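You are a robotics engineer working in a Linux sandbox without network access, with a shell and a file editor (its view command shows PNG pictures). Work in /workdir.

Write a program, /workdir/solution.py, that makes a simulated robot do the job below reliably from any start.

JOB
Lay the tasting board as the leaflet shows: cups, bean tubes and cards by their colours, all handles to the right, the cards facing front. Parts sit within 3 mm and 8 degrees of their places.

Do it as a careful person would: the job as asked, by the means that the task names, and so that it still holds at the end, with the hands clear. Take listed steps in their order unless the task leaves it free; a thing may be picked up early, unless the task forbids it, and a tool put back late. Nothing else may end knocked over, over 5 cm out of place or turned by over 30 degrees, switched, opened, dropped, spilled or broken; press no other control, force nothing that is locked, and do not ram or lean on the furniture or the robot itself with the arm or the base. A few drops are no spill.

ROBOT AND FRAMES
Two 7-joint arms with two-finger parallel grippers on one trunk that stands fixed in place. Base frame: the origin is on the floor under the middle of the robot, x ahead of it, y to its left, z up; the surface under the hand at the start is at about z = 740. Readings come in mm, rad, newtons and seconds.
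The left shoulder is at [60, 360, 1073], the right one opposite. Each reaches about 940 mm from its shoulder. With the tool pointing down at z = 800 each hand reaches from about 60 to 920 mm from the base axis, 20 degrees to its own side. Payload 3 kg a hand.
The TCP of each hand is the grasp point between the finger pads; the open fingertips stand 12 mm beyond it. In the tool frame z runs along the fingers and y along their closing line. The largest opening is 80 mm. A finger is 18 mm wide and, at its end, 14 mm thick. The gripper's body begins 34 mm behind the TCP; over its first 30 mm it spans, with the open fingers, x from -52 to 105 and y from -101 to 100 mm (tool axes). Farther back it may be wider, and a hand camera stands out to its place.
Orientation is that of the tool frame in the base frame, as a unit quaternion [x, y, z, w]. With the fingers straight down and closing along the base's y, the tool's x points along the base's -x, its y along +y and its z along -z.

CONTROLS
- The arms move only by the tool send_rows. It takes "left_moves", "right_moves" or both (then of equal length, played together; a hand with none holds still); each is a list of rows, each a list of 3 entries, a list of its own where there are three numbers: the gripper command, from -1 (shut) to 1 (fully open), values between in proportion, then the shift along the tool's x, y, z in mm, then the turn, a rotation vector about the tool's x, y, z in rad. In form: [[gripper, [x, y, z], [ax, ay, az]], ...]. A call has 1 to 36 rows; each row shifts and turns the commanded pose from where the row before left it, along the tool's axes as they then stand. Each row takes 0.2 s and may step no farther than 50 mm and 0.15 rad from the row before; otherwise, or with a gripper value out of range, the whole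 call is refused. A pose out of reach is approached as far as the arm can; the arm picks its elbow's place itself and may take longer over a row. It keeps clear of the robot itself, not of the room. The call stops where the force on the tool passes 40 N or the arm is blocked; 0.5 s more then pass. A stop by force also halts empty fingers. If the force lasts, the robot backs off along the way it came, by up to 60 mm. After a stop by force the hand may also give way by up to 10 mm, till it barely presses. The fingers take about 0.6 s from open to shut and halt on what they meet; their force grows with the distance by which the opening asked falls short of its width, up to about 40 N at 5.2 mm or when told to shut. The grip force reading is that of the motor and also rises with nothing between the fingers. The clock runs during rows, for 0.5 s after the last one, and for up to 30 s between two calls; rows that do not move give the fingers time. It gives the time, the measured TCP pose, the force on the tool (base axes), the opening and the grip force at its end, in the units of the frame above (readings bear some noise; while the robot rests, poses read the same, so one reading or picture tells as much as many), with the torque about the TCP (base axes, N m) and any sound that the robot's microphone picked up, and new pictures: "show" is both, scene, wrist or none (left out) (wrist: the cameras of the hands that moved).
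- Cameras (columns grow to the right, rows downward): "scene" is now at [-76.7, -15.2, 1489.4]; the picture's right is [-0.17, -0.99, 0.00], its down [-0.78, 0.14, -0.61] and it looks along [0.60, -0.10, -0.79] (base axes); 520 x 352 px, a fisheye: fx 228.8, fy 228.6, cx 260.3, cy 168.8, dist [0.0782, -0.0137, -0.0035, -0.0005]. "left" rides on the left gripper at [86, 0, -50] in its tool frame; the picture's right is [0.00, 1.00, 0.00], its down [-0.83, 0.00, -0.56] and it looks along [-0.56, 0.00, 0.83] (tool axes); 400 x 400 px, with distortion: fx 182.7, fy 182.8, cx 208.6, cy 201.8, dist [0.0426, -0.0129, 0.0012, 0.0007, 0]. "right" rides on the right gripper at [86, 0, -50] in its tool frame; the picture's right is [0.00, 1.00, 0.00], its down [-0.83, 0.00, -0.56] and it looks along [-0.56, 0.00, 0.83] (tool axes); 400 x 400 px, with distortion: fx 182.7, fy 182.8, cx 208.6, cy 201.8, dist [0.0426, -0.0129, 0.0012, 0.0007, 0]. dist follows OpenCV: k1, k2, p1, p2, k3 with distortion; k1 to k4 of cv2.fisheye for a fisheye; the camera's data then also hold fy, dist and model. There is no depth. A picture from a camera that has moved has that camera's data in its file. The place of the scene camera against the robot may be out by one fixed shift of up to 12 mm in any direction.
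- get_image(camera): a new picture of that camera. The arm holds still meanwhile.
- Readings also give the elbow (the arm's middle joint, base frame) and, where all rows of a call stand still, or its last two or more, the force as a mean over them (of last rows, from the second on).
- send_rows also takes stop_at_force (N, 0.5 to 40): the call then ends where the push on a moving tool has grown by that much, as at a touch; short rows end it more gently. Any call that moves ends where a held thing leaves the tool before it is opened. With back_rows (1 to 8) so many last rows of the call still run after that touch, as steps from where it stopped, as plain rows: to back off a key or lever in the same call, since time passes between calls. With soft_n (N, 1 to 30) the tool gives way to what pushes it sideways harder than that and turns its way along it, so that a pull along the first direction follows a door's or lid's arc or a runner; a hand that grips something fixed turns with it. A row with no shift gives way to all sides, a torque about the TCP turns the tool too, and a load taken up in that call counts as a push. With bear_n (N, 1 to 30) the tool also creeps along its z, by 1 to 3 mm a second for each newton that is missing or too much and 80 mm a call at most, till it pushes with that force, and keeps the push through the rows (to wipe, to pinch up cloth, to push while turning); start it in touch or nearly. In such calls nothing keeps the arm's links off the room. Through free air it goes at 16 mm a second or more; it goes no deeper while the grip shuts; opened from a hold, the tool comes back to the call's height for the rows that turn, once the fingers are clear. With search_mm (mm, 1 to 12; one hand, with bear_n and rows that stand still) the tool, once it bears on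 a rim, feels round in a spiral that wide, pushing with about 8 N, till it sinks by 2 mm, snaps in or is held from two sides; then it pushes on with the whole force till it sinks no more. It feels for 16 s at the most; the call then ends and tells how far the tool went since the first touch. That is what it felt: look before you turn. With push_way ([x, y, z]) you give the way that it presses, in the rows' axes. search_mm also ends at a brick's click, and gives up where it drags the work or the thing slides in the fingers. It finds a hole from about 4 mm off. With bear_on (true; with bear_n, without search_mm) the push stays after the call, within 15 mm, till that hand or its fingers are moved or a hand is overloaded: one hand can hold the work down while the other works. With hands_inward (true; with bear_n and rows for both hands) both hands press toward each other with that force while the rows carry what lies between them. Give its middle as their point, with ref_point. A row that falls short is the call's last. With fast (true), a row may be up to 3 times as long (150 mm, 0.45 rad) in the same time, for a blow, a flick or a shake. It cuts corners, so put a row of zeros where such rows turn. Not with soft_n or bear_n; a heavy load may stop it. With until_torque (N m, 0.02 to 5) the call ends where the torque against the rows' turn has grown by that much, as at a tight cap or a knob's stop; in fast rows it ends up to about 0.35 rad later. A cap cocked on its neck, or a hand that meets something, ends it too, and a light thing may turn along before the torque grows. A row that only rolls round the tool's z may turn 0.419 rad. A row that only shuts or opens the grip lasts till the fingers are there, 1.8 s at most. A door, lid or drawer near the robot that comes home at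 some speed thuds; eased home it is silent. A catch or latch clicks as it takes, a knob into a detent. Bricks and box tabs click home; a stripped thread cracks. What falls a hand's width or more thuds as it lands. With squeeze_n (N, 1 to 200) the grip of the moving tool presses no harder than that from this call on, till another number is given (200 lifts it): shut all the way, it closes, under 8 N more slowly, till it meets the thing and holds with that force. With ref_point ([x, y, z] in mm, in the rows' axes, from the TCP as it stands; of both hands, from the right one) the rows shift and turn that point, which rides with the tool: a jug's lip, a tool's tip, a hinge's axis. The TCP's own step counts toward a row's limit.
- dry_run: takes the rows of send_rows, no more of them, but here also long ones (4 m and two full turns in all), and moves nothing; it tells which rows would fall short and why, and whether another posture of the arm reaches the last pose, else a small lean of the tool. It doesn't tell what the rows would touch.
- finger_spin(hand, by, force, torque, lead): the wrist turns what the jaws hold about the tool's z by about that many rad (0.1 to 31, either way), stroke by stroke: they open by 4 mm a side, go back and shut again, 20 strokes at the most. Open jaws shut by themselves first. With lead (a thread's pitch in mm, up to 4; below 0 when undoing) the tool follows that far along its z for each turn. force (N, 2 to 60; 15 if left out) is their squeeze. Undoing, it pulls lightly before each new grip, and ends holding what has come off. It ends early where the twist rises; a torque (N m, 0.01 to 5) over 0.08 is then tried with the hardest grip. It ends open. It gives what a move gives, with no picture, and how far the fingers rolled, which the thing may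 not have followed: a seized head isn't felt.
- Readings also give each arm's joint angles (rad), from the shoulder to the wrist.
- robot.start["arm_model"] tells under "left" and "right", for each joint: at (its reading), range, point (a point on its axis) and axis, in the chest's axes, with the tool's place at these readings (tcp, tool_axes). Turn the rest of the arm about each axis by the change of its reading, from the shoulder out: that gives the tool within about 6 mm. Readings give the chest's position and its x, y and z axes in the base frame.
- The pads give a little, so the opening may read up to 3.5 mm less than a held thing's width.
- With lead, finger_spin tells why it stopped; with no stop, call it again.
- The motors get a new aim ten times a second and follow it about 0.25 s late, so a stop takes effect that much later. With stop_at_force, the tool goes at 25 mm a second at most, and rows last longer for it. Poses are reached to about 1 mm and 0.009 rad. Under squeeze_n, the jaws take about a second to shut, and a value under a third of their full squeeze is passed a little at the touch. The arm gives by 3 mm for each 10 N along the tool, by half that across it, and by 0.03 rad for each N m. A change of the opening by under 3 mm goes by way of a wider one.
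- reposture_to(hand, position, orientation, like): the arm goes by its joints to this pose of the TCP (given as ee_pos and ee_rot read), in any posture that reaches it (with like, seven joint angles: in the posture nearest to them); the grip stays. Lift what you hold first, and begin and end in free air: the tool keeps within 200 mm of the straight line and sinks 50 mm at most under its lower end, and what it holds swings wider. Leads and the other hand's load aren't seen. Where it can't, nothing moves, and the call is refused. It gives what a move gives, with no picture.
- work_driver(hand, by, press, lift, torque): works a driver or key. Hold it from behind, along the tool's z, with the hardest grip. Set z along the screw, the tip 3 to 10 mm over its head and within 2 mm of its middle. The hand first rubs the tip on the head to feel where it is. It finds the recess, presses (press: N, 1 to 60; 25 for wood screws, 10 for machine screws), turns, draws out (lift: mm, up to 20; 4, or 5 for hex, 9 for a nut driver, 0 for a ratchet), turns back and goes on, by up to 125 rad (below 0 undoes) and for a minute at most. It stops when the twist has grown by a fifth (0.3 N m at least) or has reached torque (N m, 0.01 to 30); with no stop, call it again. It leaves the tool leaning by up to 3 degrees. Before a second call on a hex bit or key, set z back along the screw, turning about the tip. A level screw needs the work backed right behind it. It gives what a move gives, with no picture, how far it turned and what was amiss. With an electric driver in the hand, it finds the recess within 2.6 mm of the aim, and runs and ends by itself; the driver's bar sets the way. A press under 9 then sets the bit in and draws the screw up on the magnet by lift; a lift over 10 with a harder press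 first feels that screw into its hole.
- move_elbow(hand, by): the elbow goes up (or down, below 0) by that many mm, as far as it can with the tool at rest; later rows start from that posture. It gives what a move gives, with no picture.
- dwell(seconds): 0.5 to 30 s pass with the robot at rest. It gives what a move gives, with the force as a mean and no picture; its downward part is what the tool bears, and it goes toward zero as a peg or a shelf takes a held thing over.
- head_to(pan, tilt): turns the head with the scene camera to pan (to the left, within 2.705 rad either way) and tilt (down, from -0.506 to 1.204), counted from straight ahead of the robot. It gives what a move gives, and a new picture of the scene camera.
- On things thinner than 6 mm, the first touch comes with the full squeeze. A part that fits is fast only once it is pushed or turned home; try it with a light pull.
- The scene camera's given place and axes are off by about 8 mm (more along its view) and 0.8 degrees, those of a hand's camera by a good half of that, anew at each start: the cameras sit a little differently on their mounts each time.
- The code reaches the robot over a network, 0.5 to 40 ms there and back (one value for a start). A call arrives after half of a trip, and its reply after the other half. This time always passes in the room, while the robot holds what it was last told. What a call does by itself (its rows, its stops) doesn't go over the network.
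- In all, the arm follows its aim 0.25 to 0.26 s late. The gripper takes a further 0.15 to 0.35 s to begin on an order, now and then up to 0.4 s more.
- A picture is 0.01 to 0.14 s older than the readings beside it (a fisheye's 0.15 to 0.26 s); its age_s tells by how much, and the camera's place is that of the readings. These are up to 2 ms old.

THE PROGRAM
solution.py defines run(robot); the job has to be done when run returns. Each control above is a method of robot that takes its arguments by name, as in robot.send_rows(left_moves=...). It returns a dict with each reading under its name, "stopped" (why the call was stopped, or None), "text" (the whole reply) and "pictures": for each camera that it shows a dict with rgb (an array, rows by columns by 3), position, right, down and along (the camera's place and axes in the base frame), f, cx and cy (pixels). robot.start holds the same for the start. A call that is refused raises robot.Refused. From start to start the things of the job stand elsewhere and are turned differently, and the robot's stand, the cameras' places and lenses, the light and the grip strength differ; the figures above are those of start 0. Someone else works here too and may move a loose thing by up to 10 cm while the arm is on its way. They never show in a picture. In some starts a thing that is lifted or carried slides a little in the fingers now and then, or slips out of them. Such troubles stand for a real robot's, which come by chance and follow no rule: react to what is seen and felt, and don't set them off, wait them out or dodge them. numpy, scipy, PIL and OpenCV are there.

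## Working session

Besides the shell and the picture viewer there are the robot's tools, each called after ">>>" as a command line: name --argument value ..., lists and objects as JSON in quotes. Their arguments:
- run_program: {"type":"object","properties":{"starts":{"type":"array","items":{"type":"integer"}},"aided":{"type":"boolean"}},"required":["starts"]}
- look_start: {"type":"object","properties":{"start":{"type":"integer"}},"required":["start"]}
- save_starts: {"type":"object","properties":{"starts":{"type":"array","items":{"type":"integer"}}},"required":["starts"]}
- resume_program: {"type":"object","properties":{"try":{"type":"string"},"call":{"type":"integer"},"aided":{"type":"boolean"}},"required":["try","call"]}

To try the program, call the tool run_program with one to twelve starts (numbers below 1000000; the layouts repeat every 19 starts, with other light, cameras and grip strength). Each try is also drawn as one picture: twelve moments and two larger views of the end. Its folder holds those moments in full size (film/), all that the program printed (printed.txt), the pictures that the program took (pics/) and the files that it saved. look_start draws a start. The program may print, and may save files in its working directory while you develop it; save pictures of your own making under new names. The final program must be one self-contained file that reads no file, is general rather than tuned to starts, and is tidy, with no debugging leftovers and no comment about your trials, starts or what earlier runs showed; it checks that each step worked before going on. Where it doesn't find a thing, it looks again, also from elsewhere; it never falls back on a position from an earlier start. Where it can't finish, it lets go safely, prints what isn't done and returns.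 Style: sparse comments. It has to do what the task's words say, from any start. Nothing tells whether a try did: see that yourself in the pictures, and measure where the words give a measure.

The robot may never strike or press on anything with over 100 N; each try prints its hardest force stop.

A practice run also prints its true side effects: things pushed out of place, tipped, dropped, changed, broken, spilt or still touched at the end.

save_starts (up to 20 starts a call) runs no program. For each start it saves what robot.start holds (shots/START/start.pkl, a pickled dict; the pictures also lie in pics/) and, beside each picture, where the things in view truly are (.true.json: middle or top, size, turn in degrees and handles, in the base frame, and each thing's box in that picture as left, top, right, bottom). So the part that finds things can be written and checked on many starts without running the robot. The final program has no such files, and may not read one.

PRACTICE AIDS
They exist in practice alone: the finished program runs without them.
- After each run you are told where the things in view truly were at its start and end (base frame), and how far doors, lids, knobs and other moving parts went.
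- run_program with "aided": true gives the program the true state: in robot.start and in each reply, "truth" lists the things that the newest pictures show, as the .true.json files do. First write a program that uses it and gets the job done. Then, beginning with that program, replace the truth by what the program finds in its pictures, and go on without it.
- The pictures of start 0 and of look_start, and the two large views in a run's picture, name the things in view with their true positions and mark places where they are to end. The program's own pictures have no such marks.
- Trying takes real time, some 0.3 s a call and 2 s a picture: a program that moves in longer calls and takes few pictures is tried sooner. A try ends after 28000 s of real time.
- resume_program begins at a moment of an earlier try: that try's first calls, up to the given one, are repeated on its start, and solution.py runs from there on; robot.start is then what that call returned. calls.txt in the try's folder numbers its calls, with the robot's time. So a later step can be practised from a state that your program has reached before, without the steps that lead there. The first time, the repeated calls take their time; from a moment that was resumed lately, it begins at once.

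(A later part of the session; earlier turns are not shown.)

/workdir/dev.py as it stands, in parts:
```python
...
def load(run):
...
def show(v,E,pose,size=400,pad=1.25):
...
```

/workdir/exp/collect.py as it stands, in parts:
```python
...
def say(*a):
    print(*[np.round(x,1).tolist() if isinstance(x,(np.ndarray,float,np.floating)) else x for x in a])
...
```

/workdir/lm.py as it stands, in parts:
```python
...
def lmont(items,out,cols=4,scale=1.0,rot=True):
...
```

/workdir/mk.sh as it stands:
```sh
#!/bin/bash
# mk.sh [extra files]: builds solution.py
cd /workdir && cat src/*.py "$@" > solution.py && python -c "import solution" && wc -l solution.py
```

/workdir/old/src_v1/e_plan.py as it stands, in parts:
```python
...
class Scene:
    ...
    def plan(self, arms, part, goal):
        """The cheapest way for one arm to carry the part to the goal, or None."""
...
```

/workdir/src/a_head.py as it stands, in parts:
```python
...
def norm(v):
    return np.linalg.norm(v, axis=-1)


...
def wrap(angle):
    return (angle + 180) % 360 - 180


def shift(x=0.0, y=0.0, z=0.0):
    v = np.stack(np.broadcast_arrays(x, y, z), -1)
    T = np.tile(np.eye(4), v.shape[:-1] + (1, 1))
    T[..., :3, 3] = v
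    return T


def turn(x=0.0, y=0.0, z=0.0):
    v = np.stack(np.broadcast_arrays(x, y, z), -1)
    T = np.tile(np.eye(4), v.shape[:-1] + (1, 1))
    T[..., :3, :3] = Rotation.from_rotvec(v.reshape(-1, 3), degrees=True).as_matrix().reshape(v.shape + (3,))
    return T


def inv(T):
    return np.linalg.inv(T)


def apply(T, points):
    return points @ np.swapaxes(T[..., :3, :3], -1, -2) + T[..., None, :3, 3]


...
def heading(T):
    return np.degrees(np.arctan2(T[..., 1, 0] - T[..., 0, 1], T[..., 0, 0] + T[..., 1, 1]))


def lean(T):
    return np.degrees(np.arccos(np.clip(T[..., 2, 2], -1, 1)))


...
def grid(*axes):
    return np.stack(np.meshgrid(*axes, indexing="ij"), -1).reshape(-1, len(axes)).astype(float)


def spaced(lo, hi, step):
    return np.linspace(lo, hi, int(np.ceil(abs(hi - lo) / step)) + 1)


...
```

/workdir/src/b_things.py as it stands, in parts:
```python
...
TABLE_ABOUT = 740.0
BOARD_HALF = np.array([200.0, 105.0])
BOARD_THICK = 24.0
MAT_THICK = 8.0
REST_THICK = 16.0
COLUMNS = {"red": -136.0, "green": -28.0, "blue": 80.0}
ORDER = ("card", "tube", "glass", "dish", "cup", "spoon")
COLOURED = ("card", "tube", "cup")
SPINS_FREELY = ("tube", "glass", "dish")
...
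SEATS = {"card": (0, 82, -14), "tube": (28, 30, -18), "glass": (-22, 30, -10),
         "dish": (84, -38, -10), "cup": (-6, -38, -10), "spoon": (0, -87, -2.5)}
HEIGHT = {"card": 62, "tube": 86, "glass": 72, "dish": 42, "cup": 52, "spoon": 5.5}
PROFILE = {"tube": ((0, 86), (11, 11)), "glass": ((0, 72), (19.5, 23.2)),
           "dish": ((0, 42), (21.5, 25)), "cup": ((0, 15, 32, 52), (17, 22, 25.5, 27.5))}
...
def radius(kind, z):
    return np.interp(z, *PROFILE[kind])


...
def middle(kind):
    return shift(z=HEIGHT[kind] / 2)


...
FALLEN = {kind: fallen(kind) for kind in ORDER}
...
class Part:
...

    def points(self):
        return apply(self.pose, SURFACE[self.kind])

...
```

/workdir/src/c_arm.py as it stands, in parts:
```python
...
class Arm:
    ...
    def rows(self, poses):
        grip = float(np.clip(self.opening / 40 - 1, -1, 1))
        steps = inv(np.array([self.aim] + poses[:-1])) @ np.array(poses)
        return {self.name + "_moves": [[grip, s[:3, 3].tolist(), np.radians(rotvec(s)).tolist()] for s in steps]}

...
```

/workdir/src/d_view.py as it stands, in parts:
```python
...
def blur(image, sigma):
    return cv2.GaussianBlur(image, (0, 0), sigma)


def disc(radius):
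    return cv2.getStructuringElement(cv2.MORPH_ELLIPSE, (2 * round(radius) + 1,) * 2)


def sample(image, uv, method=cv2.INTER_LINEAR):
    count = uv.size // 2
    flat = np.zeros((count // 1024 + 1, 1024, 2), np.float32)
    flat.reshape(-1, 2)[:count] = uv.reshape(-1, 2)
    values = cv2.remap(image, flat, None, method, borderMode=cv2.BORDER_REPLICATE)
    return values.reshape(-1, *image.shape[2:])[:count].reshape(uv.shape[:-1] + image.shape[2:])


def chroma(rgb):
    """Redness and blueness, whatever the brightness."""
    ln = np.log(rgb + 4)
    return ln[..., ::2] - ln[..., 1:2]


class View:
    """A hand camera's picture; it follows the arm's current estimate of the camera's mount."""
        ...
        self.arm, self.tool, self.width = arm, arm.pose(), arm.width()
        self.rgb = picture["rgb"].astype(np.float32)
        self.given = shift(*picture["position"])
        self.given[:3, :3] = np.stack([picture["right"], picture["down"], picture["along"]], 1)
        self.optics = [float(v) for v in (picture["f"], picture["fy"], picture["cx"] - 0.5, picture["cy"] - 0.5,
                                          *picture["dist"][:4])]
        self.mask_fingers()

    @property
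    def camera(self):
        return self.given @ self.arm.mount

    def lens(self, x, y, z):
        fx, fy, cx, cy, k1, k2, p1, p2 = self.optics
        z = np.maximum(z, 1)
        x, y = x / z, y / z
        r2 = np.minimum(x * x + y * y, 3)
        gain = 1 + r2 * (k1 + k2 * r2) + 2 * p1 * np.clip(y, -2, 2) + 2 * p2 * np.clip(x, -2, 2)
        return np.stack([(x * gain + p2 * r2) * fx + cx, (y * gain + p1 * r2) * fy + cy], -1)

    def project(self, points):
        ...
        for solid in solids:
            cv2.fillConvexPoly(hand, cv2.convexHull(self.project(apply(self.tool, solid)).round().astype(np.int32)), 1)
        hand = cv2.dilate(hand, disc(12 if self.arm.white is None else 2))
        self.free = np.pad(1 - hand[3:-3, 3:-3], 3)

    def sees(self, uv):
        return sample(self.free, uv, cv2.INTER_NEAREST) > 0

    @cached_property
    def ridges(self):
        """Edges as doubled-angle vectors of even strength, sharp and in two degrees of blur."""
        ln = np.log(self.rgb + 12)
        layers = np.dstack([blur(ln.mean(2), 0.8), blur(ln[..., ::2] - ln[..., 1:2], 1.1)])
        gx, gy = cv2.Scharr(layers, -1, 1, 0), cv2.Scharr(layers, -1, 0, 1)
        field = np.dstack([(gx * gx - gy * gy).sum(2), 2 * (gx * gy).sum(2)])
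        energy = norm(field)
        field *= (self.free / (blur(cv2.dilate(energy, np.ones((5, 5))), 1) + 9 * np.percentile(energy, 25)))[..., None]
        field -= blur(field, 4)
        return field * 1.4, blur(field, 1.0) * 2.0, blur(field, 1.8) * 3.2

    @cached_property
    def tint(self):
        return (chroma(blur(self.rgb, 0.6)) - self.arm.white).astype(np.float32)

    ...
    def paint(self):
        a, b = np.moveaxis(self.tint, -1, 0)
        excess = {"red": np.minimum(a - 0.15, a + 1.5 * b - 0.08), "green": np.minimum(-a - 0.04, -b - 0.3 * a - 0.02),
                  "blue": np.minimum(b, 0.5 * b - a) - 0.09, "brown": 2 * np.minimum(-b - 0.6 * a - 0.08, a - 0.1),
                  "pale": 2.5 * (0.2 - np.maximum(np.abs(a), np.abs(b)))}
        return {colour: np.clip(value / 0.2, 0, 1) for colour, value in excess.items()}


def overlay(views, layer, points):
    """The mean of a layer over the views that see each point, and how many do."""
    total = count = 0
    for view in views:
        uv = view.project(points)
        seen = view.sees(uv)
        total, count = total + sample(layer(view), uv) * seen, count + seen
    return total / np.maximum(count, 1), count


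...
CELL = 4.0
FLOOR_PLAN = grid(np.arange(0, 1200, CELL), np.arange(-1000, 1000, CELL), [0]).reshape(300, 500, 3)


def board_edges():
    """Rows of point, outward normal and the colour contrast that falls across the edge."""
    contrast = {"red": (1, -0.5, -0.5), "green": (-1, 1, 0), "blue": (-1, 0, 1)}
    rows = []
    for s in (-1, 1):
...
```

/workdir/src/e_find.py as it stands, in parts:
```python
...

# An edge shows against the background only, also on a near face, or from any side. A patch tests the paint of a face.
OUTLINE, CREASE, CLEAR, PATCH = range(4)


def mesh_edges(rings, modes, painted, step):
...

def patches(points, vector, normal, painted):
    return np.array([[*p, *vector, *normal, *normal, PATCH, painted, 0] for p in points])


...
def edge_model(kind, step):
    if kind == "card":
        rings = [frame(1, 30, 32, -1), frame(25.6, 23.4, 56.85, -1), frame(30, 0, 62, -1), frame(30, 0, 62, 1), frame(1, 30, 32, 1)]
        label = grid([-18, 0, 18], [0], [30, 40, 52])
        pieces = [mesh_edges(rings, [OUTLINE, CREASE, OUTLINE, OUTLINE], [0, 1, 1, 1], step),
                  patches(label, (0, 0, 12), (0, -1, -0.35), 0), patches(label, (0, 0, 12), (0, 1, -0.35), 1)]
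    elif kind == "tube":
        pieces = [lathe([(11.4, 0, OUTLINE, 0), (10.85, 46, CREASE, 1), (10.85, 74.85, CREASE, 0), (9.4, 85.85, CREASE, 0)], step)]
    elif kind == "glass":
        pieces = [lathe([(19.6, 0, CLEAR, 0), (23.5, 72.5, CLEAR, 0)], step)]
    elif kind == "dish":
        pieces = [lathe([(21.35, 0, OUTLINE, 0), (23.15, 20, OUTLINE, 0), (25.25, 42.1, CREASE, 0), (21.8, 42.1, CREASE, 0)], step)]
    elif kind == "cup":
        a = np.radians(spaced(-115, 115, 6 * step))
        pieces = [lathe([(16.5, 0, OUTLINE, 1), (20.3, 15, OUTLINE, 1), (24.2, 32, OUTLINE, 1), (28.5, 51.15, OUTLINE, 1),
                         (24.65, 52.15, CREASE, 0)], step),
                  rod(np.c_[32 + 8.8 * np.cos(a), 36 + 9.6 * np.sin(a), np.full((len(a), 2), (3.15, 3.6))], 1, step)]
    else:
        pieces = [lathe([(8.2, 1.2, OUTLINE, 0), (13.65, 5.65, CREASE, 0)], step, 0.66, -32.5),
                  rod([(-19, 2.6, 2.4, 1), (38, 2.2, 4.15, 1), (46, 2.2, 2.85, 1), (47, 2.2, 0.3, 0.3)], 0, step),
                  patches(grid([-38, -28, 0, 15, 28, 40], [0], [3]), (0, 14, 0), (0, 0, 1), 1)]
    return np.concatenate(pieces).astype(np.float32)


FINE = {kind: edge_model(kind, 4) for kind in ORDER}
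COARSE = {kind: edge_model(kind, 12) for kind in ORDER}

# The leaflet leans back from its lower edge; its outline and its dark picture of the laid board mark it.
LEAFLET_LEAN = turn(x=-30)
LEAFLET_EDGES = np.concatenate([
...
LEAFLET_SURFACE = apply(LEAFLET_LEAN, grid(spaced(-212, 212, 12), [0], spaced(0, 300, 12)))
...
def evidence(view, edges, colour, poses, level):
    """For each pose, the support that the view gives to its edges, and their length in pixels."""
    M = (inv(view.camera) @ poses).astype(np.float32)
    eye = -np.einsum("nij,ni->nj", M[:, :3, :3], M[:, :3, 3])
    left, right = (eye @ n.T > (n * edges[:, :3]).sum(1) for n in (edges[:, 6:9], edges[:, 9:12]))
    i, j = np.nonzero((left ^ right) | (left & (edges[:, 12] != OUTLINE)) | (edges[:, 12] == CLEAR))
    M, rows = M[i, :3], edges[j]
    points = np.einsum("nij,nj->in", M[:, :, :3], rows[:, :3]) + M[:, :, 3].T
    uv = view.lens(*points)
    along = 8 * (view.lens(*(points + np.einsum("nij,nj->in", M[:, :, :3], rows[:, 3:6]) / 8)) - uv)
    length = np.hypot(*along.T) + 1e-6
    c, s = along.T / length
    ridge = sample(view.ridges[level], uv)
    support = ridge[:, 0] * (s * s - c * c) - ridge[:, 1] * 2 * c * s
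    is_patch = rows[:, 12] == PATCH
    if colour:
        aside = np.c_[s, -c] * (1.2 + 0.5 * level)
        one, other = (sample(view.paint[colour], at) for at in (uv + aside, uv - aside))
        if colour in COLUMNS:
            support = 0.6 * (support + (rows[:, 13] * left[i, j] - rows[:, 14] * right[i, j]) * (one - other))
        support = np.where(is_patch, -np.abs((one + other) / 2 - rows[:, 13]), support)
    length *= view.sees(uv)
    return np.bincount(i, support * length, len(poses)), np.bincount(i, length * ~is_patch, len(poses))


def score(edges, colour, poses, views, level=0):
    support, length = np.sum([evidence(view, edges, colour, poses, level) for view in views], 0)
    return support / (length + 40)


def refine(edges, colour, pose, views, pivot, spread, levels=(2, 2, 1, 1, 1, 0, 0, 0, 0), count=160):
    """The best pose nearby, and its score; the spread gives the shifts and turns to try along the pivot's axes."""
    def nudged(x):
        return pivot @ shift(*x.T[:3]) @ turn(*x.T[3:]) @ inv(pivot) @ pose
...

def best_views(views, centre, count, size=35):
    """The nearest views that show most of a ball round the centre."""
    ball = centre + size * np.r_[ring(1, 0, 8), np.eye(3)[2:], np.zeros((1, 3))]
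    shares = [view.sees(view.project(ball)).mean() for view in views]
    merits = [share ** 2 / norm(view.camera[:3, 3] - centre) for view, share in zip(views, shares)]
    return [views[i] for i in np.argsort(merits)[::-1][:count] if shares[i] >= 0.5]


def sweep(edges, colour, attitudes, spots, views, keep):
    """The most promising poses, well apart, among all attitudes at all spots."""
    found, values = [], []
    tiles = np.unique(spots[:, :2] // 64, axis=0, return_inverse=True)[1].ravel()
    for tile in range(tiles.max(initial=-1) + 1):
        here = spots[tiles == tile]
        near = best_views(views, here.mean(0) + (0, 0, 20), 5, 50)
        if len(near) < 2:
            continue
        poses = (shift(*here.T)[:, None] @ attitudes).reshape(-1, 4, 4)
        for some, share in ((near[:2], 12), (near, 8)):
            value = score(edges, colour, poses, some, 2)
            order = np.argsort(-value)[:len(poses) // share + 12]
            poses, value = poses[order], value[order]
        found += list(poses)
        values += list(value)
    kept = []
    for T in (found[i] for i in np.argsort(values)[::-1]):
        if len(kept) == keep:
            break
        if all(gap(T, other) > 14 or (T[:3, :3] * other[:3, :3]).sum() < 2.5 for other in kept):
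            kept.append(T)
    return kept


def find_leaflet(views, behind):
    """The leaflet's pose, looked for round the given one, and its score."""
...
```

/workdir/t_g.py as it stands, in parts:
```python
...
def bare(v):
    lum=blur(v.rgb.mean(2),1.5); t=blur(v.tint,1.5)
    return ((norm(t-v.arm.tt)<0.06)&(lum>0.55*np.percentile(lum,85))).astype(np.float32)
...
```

View /workdir/v/m.png

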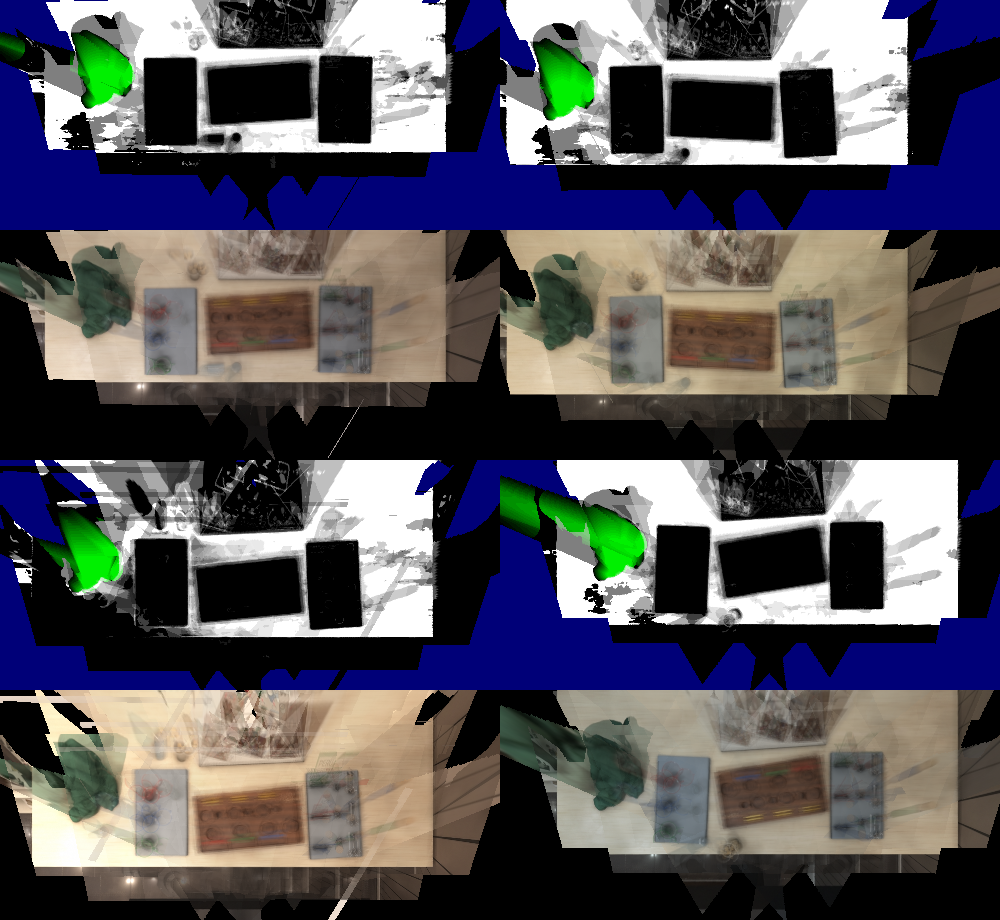

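```bash
cd /workdir && python - <<'EOF'
s=open('src/d_view.py').read()
s=s.replace("z = np.maximum(z, 1)\n","z = np.maximum(z, 0.01)\n")
s=s.replace('''        return {colour: np.clip(value / 0.2, 0, 1) for colour, value in excess.items()}
''','''        return {colour: np.clip(value / 0.2, 0, 1) for colour, value in excess.items()}

    def near_paint(self, colour):
        return np.minimum(8 * blur(self.paint[colour], 8), 1)

    def glitter(self):
        return np.minimum(np.sqrt(np.abs(cv2.cornerMinEigenVal(blur(np.log(self.rgb.mean(2) + 12), 0.8), 11))) * 60, 1)

    def brightest(self):
        light = blur(self.rgb.mean(2), 1.5)
        return (light > 0.72 * np.percentile(light, 85)).astype(np.float32)
''')
s=s.replace('''    @cached_property
    def tint(self):
        return (chroma(blur(self.rgb, 0.6)) - self.arm.white).astype(np.float32)

    @cached_property
    def paint(self):
        a, b = np.moveaxis(self.tint, -1, 0)
''','''    @cached_property
    def paint(self):
        a, b = np.moveaxis(chroma(blur(self.rgb, 0.6)) - self.arm.white, -1, 0).astype(np.float32)
''')
s=s.replace('''        seen = view.sees(uv)
        total, count = total + sample(layer(view), uv) * seen, count + seen
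''','''        seen = view.sees(uv)
        total, count = total + (sample(layer(view), uv) * seen if seen.any() else 0.0 * seen), count + seen
''')
s=s.replace('''FLOOR_PLAN = grid(np.arange(0, 1200, CELL), np.arange(-1000, 1000, CELL), [0]).reshape(300, 500, 3)
''','''FLOOR_PLAN = grid(np.arange(0, 1200, CELL), np.arange(-1000, 1000, CELL), [0]).reshape(300, 500, 3)


def cells(points):
    """Indices into a map of the floor plan."""
    return tuple(np.clip((points[..., k] - FLOOR_PLAN[0, 0, k]) / CELL + 0.5, 0, FLOOR_PLAN.shape[k] - 1).astype(int) for k in (0, 1))
''')
open('src/d_view.py','w').write(s)
s=open('src/e_find.py').read()
s=s.replace('''# An edge shows against the background only, also on a near face, or from any side. A patch tests the paint of a face.
OUTLINE, CREASE, CLEAR, PATCH = range(4)
''','''# An edge shows against the background only, also on a near face, or from any side.
# A patch tests the paint of a face, and a blank counts against a match if an edge runs there.
OUTLINE, CREASE, CLEAR, PATCH, BLANK = range(5)
''')
s=s.replace('''def patches(points, vector, normal, painted):
    return np.array([[*p, *vector, *normal, *normal, PATCH, painted, 0] for p in points])
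''','''def probes(mode, points, vector, normal, painted=0):
    return np.array([[*p, *vector, *normal, *normal, mode, painted, 0] for p in points])
''')
s=s.replace("patches(label, (0, 0, 12), (0, -1, -0.35), 0), patches(label, (0, 0, 12), (0, 1, -0.35), 1)","probes(PATCH, label, (0, 0, 12), (0, -1, -0.35)), probes(PATCH, label, (0, 0, 12), (0, 1, -0.35), 1)")
s=s.replace("patches(grid([-38, -28, 0, 15, 28, 40], [0], [3]), (0, 14, 0), (0, 0, 1), 1)]","""probes(PATCH, grid([-33, 0, 15, 28, 40], [0], [3]), (0, 12, 0), (0, 0, 1), 1),
                  probes(BLANK, grid([-55, 56], [-3.5, 3.5], [2.5]), (30, 0, 0), (0, 0, 1))]""")
s=s.replace('''    is_patch = rows[:, 12] == PATCH
''','''    support = np.where(rows[:, 12] == BLANK, -np.maximum(support, 0), support)
''')
s=s.replace("np.where(is_patch,","np.where(rows[:, 12] == PATCH,").replace("length * ~is_patch","length * (rows[:, 12] < PATCH)")
s=s.replace('''def sweep(edges, colour, attitudes, spots, views, keep):''','''def sweep(edges, colour, attitudes, spots, views, keep, level):''').replace("value = score(edges, colour, poses, some, 2)","value = score(edges, colour, poses, some, level)")
s=s.replace('''COARSE = {kind: edge_model(kind, 12) for kind in ORDER}
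''','''COARSE = {kind: edge_model(kind, 12) for kind in ORDER}
TYPICAL_SCORE = {"card": 0.6, "tube": 0.47, "glass": 0.42, "dish": 0.25, "cup": 0.6, "spoon": 0.35}
CLEAR_MATCH, FAIR_MATCH, FAINT_MATCH = 0.8, 0.6, 0.35    # as shares of the typical score
''')
s=s.replace('''def best_views(''','''def fit(part, pose, views, spread, pivot=None, hidden=-9.0, **options):
    """Refines a pose of the part, by default about its middle and along the base's axes; also returns the match."""
    if pivot is None:
        pivot = shift(*(pose @ middle(part.kind))[:3, 3])
    edges = FINE[part.kind]
    pose, value = refine(edges[edges[:, 2] > hidden], part.paint, pose, views, pivot, spread, **options)
    return pose, value / TYPICAL_SCORE[part.kind]


def best_views(''')
open('src/e_find.py','w').write(s)
s=open('src/b_things.py').read()
s=s.replace('''    def points(self):''','''    @property
    def paint(self):
        return "pale" if self.kind == "spoon" else self.colour

    def points(self):''')
open('src/b_things.py','w').write(s)
EOF
cat > src/f_scene.py <<'EOF'
# ---------------------------------------------------------------- what is known of the table

def attitudes(kind, has_fallen):
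    if kind == "spoon":
        return turn(z=np.arange(0, 360, 4)) @ shift(32.5)
    step = 12 if has_fallen else {"card": 15, "cup": 60}.get(kind, 360)
    return np.concatenate([turn(z=np.arange(0, 360, step)) @ T for T in (FALLEN[kind] if has_fallen else [np.eye(4)])])


def spin_spread(kind, pose, degrees):
    return 0 if kind in SPINS_FREELY and lean(pose) < 5 else degrees


class Scene:
    def __init__(self):
        self.board = None
        self.parts = [Part(kind, colour, column=colour) for kind in COLOURED for colour in COLUMNS]
        self.parts += [Part("dish", column="blue")] + [Part(kind) for kind in ("glass", "spoon") for _ in COLUMNS]
        self.fixtures = np.zeros((0, 3))                    # points on the leaflet and the cloth
        self.inside = np.zeros(FLOOR_PLAN.shape[:2])        # distance from the table's edge
        self.bare = np.zeros(FLOOR_PLAN.shape[:2], bool)
        self.open = np.zeros(FLOOR_PLAN.shape[:2], bool)    # where a part can be

    @property
    def table(self):
        return TABLE_ABOUT if self.board is None else self.board[2, 3] - BOARD_THICK

    def over_board(self, points, margin=0.0):
        local = (points - self.board[:3, 3]) @ self.board[:3, :3]
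        return (np.abs(local[..., :2]) < BOARD_HALF + margin).all(-1)

    def seat(self, kind, column):
        x, y, z = SEATS[kind]
        return self.board @ shift(COLUMNS[column] + x, y, z)

    def known(self, without=None):
        return [part for part in self.parts if part.pose is not None and part is not without]

    def obstacles(self, without=None):
        return np.concatenate([self.fixtures] + [part.points() for part in self.known(without)])

    def move_board(self, pose):
        for part in self.known():
            if self.over_board(part.centre()):
                part.pose = pose @ inv(self.board) @ part.pose
        self.board = pose

    def map_table(self, views, leaflet):
        plane = FLOOR_PLAN + (0, 0, self.table)
        self.bare = ndimage.binary_opening(overlay(views, View.brightest, plane)[0] > 0.6, disc(2))
        top = np.zeros(self.bare.shape, np.uint8)
        wide = ndimage.binary_opening(self.bare, disc(7)) | self.over_board(plane, 60)
        cv2.fillConvexPoly(top, cv2.convexHull(cv2.findNonZero(wide.astype(np.uint8))), 1)
        self.inside = CELL * ndimage.distance_transform_edt(top)

        # The cloth is the room that looks green from every side, above a wide green patch.
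        def green(view):
            return cv2.dilate(view.paint["green"], disc(2))

        cloth = ndimage.binary_opening(overlay(views, green, plane)[0] > 0.7, disc(12))
        room = (plane[::2, ::2][cloth[::2, ::2]][:, None] + np.outer(spaced(8, 112, 13), [0, 0, 1])).reshape(-1, 3)
        self.fixtures = np.r_[room[overlay(views, green, room)[0] > 0.85], apply(leaflet, LEAFLET_SURFACE)]
        x, y, _ = np.moveaxis(apply(inv(leaflet), plane), -1, 0)
        self.open = (top > 0) & ~ndimage.binary_erosion(cloth, disc(6)) & ~((np.abs(x) < 205) & (y > 0))

    def hidden(self, kind, pose):
        """How much of the part's foot may be out of sight in a holder or a seat."""
        if kind == "spoon" or lean(pose) > 30:
            return -9.0
        if self.over_board(pose[:3, 3]):
            return max(self.board[2, 3] - pose[2, 3] - 3, -9.0)
        return 14.0 if kind in ("card", "tube") else -9.0

    def measure(self, part, pose, views):
        """The pose near a rough one that several views agree on, and its match."""
        kind, hidden = part.kind, self.hidden(part.kind, pose)
        views = best_views(views, (pose @ middle(kind))[:3, 3], 6)
        if len(views) < 2:
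            return pose, 0.0
        spin = spin_spread(kind, pose, 6)
        pose, match = fit(part, pose, views, (3, 3, 2, 0, 0, spin), hidden=hidden, levels=(2, 1, 1, 1, 0), count=100)
        centre = shift(*(pose @ middle(kind))[:3, 3])
        variants = np.array([pose, centre @ turn(z=180) @ inv(centre) @ pose])
        if kind == "cup":
            variants = (variants[:, None] @ turn(z=np.arange(0, 360, 5))).reshape(-1, 4, 4)
        pose = variants[score(FINE[kind], part.paint, variants, views, 1).argmax()]
        pose, match = fit(part, pose, views, (1.2, 1.2, 1.2, 0, 0, spin / 2), hidden=hidden, levels=(1, 0, 0, 0), count=100)
        if match > FAINT_MATCH:
            spread = (4, 4, 4, 0 if kind == "spoon" else 9, 9, 0 if kind in SPINS_FREELY else 4)
            tilted, better = fit(part, pose, views, spread, pose @ middle(kind), hidden, levels=(2, 2, 2, 1, 1, 1, 0, 0, 0))
            if better > 1.08 * match:
                return tilted, better
        return pose, match

    def spots(self, part, views, region, turned):
        """Points on the ground where the pictures hint at such a part."""
        region = region & self.open
        for other in self.known():
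            if other.kind in PROFILE:
                region = region & (norm(FLOOR_PLAN[..., :2] - other.centre()[:2]) > radius(other.kind, 30) + 4)
        flat, on_board = FLOOR_PLAN + (0, 0, self.table), self.over_board(FLOOR_PLAN)
        covered = region & ~on_board & ndimage.binary_dilation(~self.bare, disc(3))
        rests = (MAT_THICK, REST_THICK) if part.kind == "spoon" else (MAT_THICK,)
        spots = [flat[region & ~on_board], flat[region & on_board] + (0, 0, BOARD_THICK)]
        spots = np.concatenate(spots + [flat[covered] + (0, 0, rest) for rest in rests])
        stands = lean(turned[0]) < 30
        if part.kind == "spoon":
            hint, count = overlay(views, View.glitter, spots + (0, 0, 4))
        elif part.colour or (part.kind == "dish" and stands):
            hint, count = overlay(views, lambda view: view.near_paint(part.colour or "brown"),
                                  spots + (turned[0] @ middle(part.kind))[:3, 3] * (0, 0, 1))
        else:
            hint, count = overlay(views, lambda view: np.ones_like(view.free), spots)
        seats = np.array([self.seat(kind, column)[:3, 3] for kind in ORDER[:5] for column in COLUMNS])
        return np.r_[spots[(hint > 0.5) & (count > 1)], seats[region[cells(seats)] & stands]]

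    def search(self, part, views, region, wanted):
        """Poses where such a part seems to be, with their matches, best first."""
        found = []
        for has_fallen in (False, True)[:1 + len(FALLEN[part.kind])]:
            turned = attitudes(part.kind, has_fallen)
            edges = COARSE[part.kind]
            edges = edges[edges[:, 2] > (14 if part.kind in ("card", "tube") and not has_fallen else -9)]
            rough = sweep(edges, part.paint, turned, self.spots(part, views, region, turned), views,
                          3 + 3 * wanted, 1 if part.kind == "spoon" else 2)
            results, found = found + [self.measure(part, pose, views) for pose in rough], []
            for pose, match in sorted(results, key=lambda result: -result[1]):
                rivals = self.known() + [Part(part.kind, pose=other) for other, _ in found]
                if match > FAINT_MATCH and not any(collide(Part(part.kind, pose=pose), other) for other in rivals):
                    found.append((pose, match))
            if sum(match > CLEAR_MATCH for _, match in found) >= wanted:
                break
        return found


def depth_inside(part, points):
    x, y, z = apply(inv(part.pose), points).T
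    if part.kind in PROFILE:
        return np.minimum(radius(part.kind, z) - np.hypot(x, y), np.minimum(z, HEIGHT[part.kind] - z)).max()
    return 8 - cKDTree(part.points()).query(points)[0].min() if part.kind == "spoon" else 0.0


def collide(a, b):
    """Whether two parts would fill the same room."""
    if norm(a.centre() - b.centre()) > 100:
        return False
    return norm(a.centre() - b.centre()) < 15 or max(depth_inside(a, b.points()), depth_inside(b, a.points())) > 5


EOF
./mk.sh exp/collect.py && cat > t_f.py <<'EOF'
from dev import *
def scene_of(L,board,views):
    sc=Scene(); sc.board=board; c=board[:3,3]
    sc.map_table(views,find_leaflet(views,shift(c[0]+165,c[1],c[2]-17)@turn(z=-90))[0]); return sc
if __name__=='__main__':
  for run in sys.argv[1:]:
    L,arms,board,views,parts=load(run); t0=time.time(); sc=scene_of(L,board,views); txt=[]
    for key in dict.fromkeys((p.kind,p.colour) for p in sc.parts):
        group=[p for p in sc.parts if (p.kind,p.colour)==key]; kind=key[0]; true=[q for q in parts if (q.kind,q.colour)==key]; t=time.time()
        out=sc.search(group[0],views,sc.open,len(group)); w=[]
        for T,s in out:
            p=Part(*key,T); tr=min(true,key=lambda q:norm(q.centre()-p.centre()),default=None)
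            d=norm(tr.centre()-p.centre()) if tr else 99; dy=0 if kind in SPINS_FREELY else wrap(heading(T)-heading(tr.pose))
            good=d<5 and abs(dy)<10 and abs(lean(T)-tr.tilt)<3
            w.append(f"{s*100:.0f}"+(''+(f"({d:.0f},{dy:.0f})" if d>2.9 or abs(dy)>3 else '') if good else f'n({d:.0f},{dy:.0f},{lean(T):.0f})' if d<30 else 'x'))
        for p,(T,s) in zip(group,out): p.pose=T
        txt.append((kind+' ')*(key[1] in(None,'red'))+','.join(w)+(f'[{time.time()-t:.0f}s]' if time.time()-t>8 else ''))
    print(run[4:],' '.join(txt),f'{time.time()-t0:.0f}s',flush=True)
EOF
export OMP_NUM_THREADS=1; (python t_f.py 013_start6 013_start3 013_start8 013_start4 013_start7  > o1.txt 2>&1 &) ;  python t_f.py 013_start12 013_start15 013_start17 013_start9 013_start10 > o2.txt 2>&1; sleep 20; cat o1.txt o2.txt
```

```text
930 solution.py
Still running in the background as job /tmp/bash_jobs.1000/124c34cdc989 (pid 2785).
```

```bash
cd /workdir && cat o1.txt o2.txt; free -m; top -bn1 | head -12
```

```text
start6 card 114 130,50x,45x 68n(3,0,5) tube 99 107,35x 96 cup 101 96 94 dish 119n(3,0,8) glass 96,94,65x,65,56x,56x,49x,41x,36x[31s] spoon 89,62x,56x,52x,44x[82s] 137s
start3 card 98n(2,-1,3) 138,56x,48x 101,76x tube 106 110 100 cup 100 108 101 dish 119n(2,0,6) glass 119,92,83,57x spoon 77x,63x,60x,59x,57x[93s] 119s
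start8 card 98 121,49x,44x 86n(3,1,5) tube 101 108 99 cup 108 112 103 dish 108 glass 125,111,65x,62x,57x,55,52x,52x,51x,46x[38s] spoon 82x,81x,75x,71x,50x[98s] 156s
start4 card 117 130,76x 98,80x tube 105 98 92 cup 94 107 97 dish 97 glass 102,99,66x,61x,57,53x,51x,49x[33s] spoon 69x,67x,60x,57x,57x,53x[85s] 140s
start12 card 118 126,86x,64x 104 tube 102 105 105 cup 104 109 106 dish 115x glass 99,96,83,54x,49x,46x[32s] spoon 98,95x,87x,83x,83x,61x[92s] 145s
start15 card 104 128,44x,43x 83n(2,1,4) tube 98 110 101 cup 105 117 100 dish 90 glass 91,77x,75x,69,67,56x,56x,39x[40s] spoon 85x,83,79x,72x,70x,63x,58x[91s] 153s
start17 card 126 127,89x,35x 93 tube 102 107 106 cup 98 100 109 dish 106n(2,0,7) glass 113,95,66,52x,51x,45x,41x[37s] spoon 75x,66x,59x,56x[87s] 144s
start9 card 122 128,68x,63x,60x 107,80x tube 101 110 104 cup 107 118 103 dish 92 glass 127,116,76,61x,61x,48x,43x,42x[36s] spoon 95,68x,67x,67x,55x,48x[118s] 174s
               total        used        free      shared  buff/cache   available
Mem:            3987        1302        2500          13         405        2684
Swap:              0           0           0
top - 19:01:23 up  1:46,  0 users,  load average: 4.17, 3.70, 2.39
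Tasks: 77 total, 3 running, 73 sleep, 1 d-sleep, 0 stopped, 0 zombie
%Cpu(s): 84.1 us,  6.8 sy,  0.0 ni,  0.0 id,  0.0 wa,  0.0 hi,  0.0 si,  9.1 st 
MiB Mem :   3987.3 total,   2362.5 free,   1440.1 used,    406.5 buff/cache     
MiB Swap:      0.0 total,      0.0 free,      0.0 used.   2547.1 avail Mem 

  PID USER      PR  NI    VIRT    RES    SHR S  %CPU  %MEM     TIME+ COMMAND
 2798 agent     20   0  902832 509612  59024 R  88.5  12.5  10:12.23 python3.13
 2797 agent     20   0 1058252 664844  58736 R  83.6  16.3  10:13.05 python3.13
 2408 root      20   0       0      0      0 I   4.9   0.0   0:04.97 kdamond.0
    1 root      10 -10   62300  11132   9132 S   0.0   0.3   0:18.70 process_a+
    2 root      20   0       0      0      0 S   0.0   0.0   0:00.06 kthreadd
```

```bash
cd /workdir && pkill -f t_f.py; cat > t_g.py <<'EOF'
from t_f import *
L,arms,board,views,parts=load('013_start15'); sc=scene_of(L,board,views); items=[]
sc.parts=[p for p in parts if p.kind not in('spoon','glass')]
g=Part('glass'); out=sc.search(g,views,sc.open,2)
for T,s in out[:6]: vs=best_views(views,T[:3,3],6); items+=[('%.2f n%d l%.0f z%.0f'%(s,len(vs),lean(T),T[2,3]),show(vs[0],FINE['glass'],T,pad=1.8))]
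items+=[('',np.zeros((9,9,3)))]*(6-len(items))
sc.parts=[p for p in parts if p.kind not in('spoon',)]
sp=Part('spoon'); spots=sc.spots(sp,views,sc.open,attitudes('spoon',0)); print(len(spots))
P=np.array([apply(p.pose,np.array([[-32.5,0,4]]))[0] for p in parts if p.kind=='spoon']); 
raw=lambda v:np.sqrt(np.abs(cv2.cornerMinEigenVal(blur(np.log(v.rgb.mean(2)+12),.8),11)))*60
say(overlay(views,raw,P)[0]*10,np.percentile(overlay(views,raw,FLOOR_PLAN[sc.open]+(0,0,760))[0],[50,80,90,95,98])*10)
for p in parts:
    if p.kind=='spoon':
        T,s=sc.measure(sp,p.pose,views); vs=best_views(views,p.centre(),5); say(s*100,[100*score(COARSE['spoon'],'pale',T[None],vs[:k],1)[0].round(2) for k in(2,5)][1])
out=sc.search(sp,views,sc.open,3)
for T,s in out[:6]: vs=best_views(views,T[:3,3],6); items+=[('%.2f n%d l%.0f z%.0f'%(s,len(vs),lean(T),T[2,3]),show(vs[0],FINE['spoon'],T,pad=1.8))]
lmont(items,'v/m.png',6,0.6)
EOF
python t_g.py
```

```text
55037
[87.3, 80.5, 74.1] [5.0, 18.2, 30.0, 41.3, 58.9]
80.7 21.0
85.1 28.0
82.8 25.0
```

View /workdir/v/m.png

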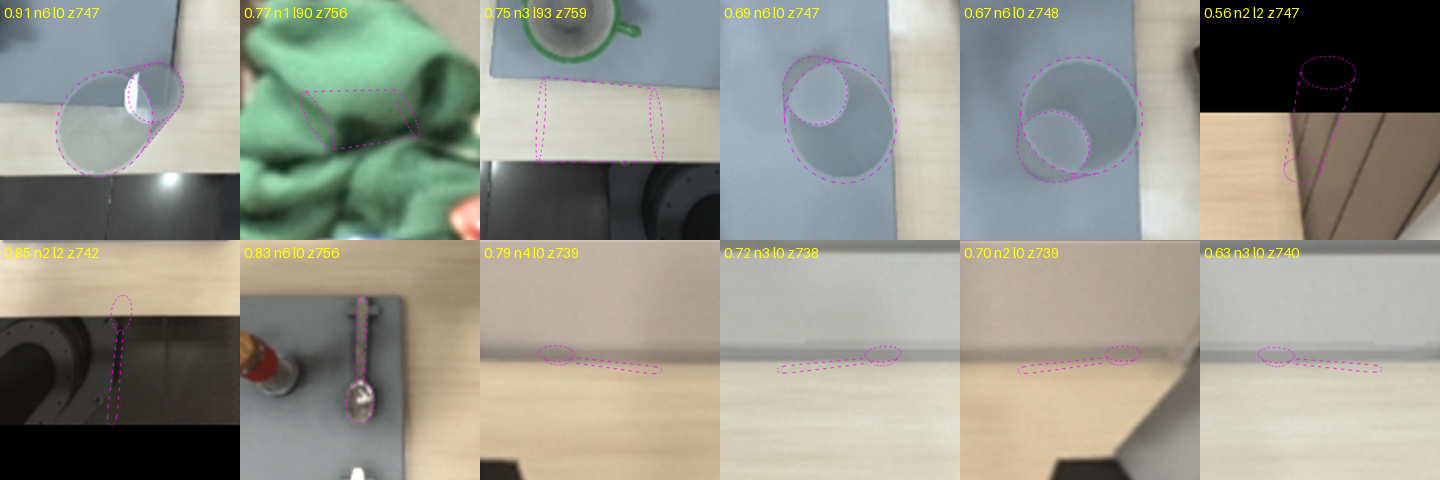

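```bash
cd /workdir && python - <<'EOF'
s=open('src/d_view.py').read()
s=s.replace("0.8), 11))) * 60, 1)","0.8), 11))) * 10, 1) ** 2")
open('src/d_view.py','w').write(s)
s=open('src/e_find.py').read()
s=s.replace('''# An edge shows against the background only, also on a near face, or from any side.
# A patch tests the paint of a face, and a blank counts against a match if an edge runs there.
OUTLINE, CREASE, CLEAR, PATCH, BLANK = range(5)
''','''# An edge shows against the background only, also on a near face, or from any side. A patch tests the paint of a face.
OUTLINE, CREASE, CLEAR, PATCH = range(4)
''')
s=s.replace("def probes(mode, points, vector, normal, painted=0):","def patches(points, vector, normal, painted):").replace("*normal, mode, painted","*normal, PATCH, painted")
s=s.replace("probes(PATCH, label, (0, 0, 12), (0, -1, -0.35)), probes(PATCH, label,","patches(label, (0, 0, 12), (0, -1, -0.35), 0), patches(label,")
s=s.replace("""probes(PATCH, grid([-33, 0, 15, 28, 40], [0], [3]), (0, 12, 0), (0, 0, 1), 1),
                  probes(BLANK, grid([-55, 56], [-3.5, 3.5], [2.5]), (30, 0, 0), (0, 0, 1))]""","patches(grid([-33, 0, 15, 28, 40], [0], [3]), (0, 6, 0), (0, 0, 1), 1)]")
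a=s.index('    c, s = along.T / length'); b=s.index('def score')
s=s[:a]+'''    c, s = along.T / length
    doubled = c * c - s * s, 2 * c * s
    ridge = sample(view.ridges[level], uv)
    support, penalty = -ridge[:, 0] * doubled[0] - ridge[:, 1] * doubled[1], 0
    length *= view.sees(uv)
    is_patch = rows[:, 12] == PATCH
    if colour:
        aside = np.c_[s, -c] * (1.2 + 0.5 * level)
        one, other = (sample(view.paint[colour], at) for at in (uv + aside, uv - aside))
        if colour in COLUMNS:
            support = 0.6 * (support + (rows[:, 13] * left[i, j] - rows[:, 14] * right[i, j]) * (one - other))
        penalty = np.bincount(i, 0.5 * is_patch * length * np.abs((one + other) / 2 - rows[:, 13]), len(poses))

    def balanced(weights):
        """A sum in which the prevailing direction counts less, so that straight lines alone match badly."""
        total, u, v = (np.bincount(i, weights * ~is_patch * k, len(poses)) for k in (1, *doubled))
        return total - 0.75 * np.hypot(u, v)

    return balanced(support * length) - penalty, balanced(length)


'''+s[b:]
open('src/e_find.py','w').write(s)
s=open('src/f_scene.py').read()
s=s.replace("self.open = (top > 0) & ~ndimage.binary_erosion(cloth, disc(6)) & ","self.open = (self.inside > 10) & ~ndimage.binary_erosion(cloth, disc(4)) & ")
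s=s.replace("if better > 1.08 * match:","if better > 1.15 * match and lean(inv(pose) @ tilted) > 9:")
s=s.replace('''        if len(views) < 2:
            return pose, 0.0''','''        if len(views) < 3:
            return pose, 0.0''')
s=s.replace("(hint > 0.5) & (count > 1)","(hint > 0.5) & (count > 2)")
open('src/f_scene.py','w').write(s)
s=open('src/e_find.py').read()
s=s.replace("    merits = [share ** 2 / norm(view.camera[:3, 3] - centre) for view, share in zip(views, shares)]\n    return [views[i] for i in np.argsort(merits)[::-1][:count] if shares[i] >= 0.5]","    merits = [share ** 2 / norm(view.camera[:3, 3] - centre) for view, share in zip(views, shares)]\n    return [views[i] for i in np.argsort(merits)[::-1][:count] if shares[i] >= 0.5 and merits[i] > 1 / 1100]")
open('src/e_find.py','w').write(s)
EOF
./mk.sh exp/collect.py; export OMP_NUM_THREADS=1; (timeout 500 python t_f.py 013_start6 013_start3 013_start8 013_start4 013_start7  > o1.txt 2>&1 &) ; timeout 500 python t_f.py 013_start12 013_start15 013_start17 013_start9 013_start10 > o2.txt 2>&1; sleep 20; cat o1.txt o2.txt
```

```text
935 solution.py
start6 card 115 125 65 tube 100 116 103 cup 102 102 98 dish 80[24s] glass 93,78,55(4,0),39x[32s] spoon 103,93,47n(18,2,0),42x 82s
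start3 card 93 135 94 tube 103 118 108 cup 103 120 102 dish 94 glass 110,83,83 spoon 71,69,63,46x,36x 27s
start8 card 102 125 71 tube 102 120 104 cup 107 113 102 dish 97 glass 113,107,40[31s] spoon 86,79,49x,45n(16,-4,0) 60s
start4 card 125 139,59x,43x 87 tube 103 109 99 cup 96 111 97 dish 87 glass 106,97,44[32s] spoon 102,73,43x,42x,37x 58s
start7 card 124 128,36x,36x 98 tube 103 128 122 cup 110 110 99 dish 78,62x[25s] glass 99,80,71,35x[30s] spoon 82,48n(17,-5,0),44x,37x 79s
start12 card 104 128 88 tube 105 118 117 cup 104 112 108 dish 82x glass 80,40x[30s] spoon 86,80,46x,44n(17,-1,0),36x 57s
start15 card 110 125 74 tube 104 121 112 cup 104 121 100 dish 88 glass 76,62,61,38x,35x[31s] spoon 97,75,50x,39x,37x 63s
start17 card 119 131,41x 81 tube 104 124 113 cup 99  109 dish 83 glass 99,93,62[30s] spoon 91,70,64x,45x 59s
start9 card 129 130 106,46x tube 105 123 109 cup 106 121 103 dish 85 glass 116,109[30s] spoon 101,101,74,42x,37x 55s
start10 card 114 137,46x 80 tube 105 120 118 cup 113 116 109 dish 88 glass 119,72,60[30s] spoon 91,74,64,43x,43x,35x 58s
```

```bash
cd /workdir && cat > t_g.py <<'EOF'
from t_f import *
for run in sys.argv[1:]:
    L,arms,board,views,parts=load(run); sc=scene_of(L,board,views); w=[]
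    for p in parts:
        if p.kind=='spoon':
            T,s=sc.measure(p,p.pose,views); b=apply(T,np.array([[-32.5,0,4]])); g,n=overlay(views,View.glitter,b); vs=best_views(views,b[0]+(0,0,16),5,50)
            w.append('S m%.0f g%.0f n%d/%d c%.0f,%.0f'%(s*100,g[0]*100,n[0],len(vs),*[100*score(COARSE['spoon'],'pale',T[None],vs[:k],1)[0] for k in(2,5)]))
        elif p.kind=='glass' or str(p)=='green cup':
            T,s=sc.measure(p,p.pose,views)
            if s<.7 or not sc.open[cells(p.centre())]: w.append('%s m%.0f n%d o%d'%(p.kind,s*100,len(best_views(views,p.centre(),6)),sc.open[cells(p.centre())]))
    print(run[9:],' | '.join(w))
EOF
export OMP_NUM_THREADS=1; python t_g.py 013_start{6,8,7,4} > o1.txt & python t_g.py 013_start{12,15,17,9} > o2.txt; wait; cat o1.txt o2.txt
```

```text
6 glass m6 n6 o1 | S m80 g100 n4/3 c14,19 | S m93 g96 n7/5 c22,24 | glass m55 n3 o1 | S m103 g97 n6/5 c21,29
8 glass m39 n5 o1 | S m52 g100 n4/3 c10,13 | S m79 g100 n8/5 c24,22 | S m87 g89 n6/5 c12,25
7 S m72 g100 n3/1 c20,20 | S m67 g100 n6/5 c21,17 | S m82 g100 n7/5 c20,22
4 glass m44 n6 o1 | S m63 g91 n4/3 c15,18 | S m72 g95 n8/5 c20,20 | S m102 g100 n6/5 c25,27
12 glass m0 n2 o1 | S m67 g100 n5/3 c20,16 | glass m0 n2 o1 | S m80 g100 n7/5 c20,24 | S m86 g100 n5/5 c14,22
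15 S m70 g100 n4/2 c22,22 | glass m61 n5 o1 | S m75 g100 n9/5 c25,22 | glass m62 n5 o1 | S m97 g98 n6/5 c27,26
17 S m77 g100 n3/2 c22,22 | glass m62 n6 o1 | cup m0 n2 o1 | S m70 g87 n8/4 c27,23 | S m91 g100 n6/5 c28,26
9 glass m0 n2 o1 | S m74 g100 n5/3 c20,20 | S m101 g100 n8/5 c21,26 | S m101 g100 n5/5 c21,26
```

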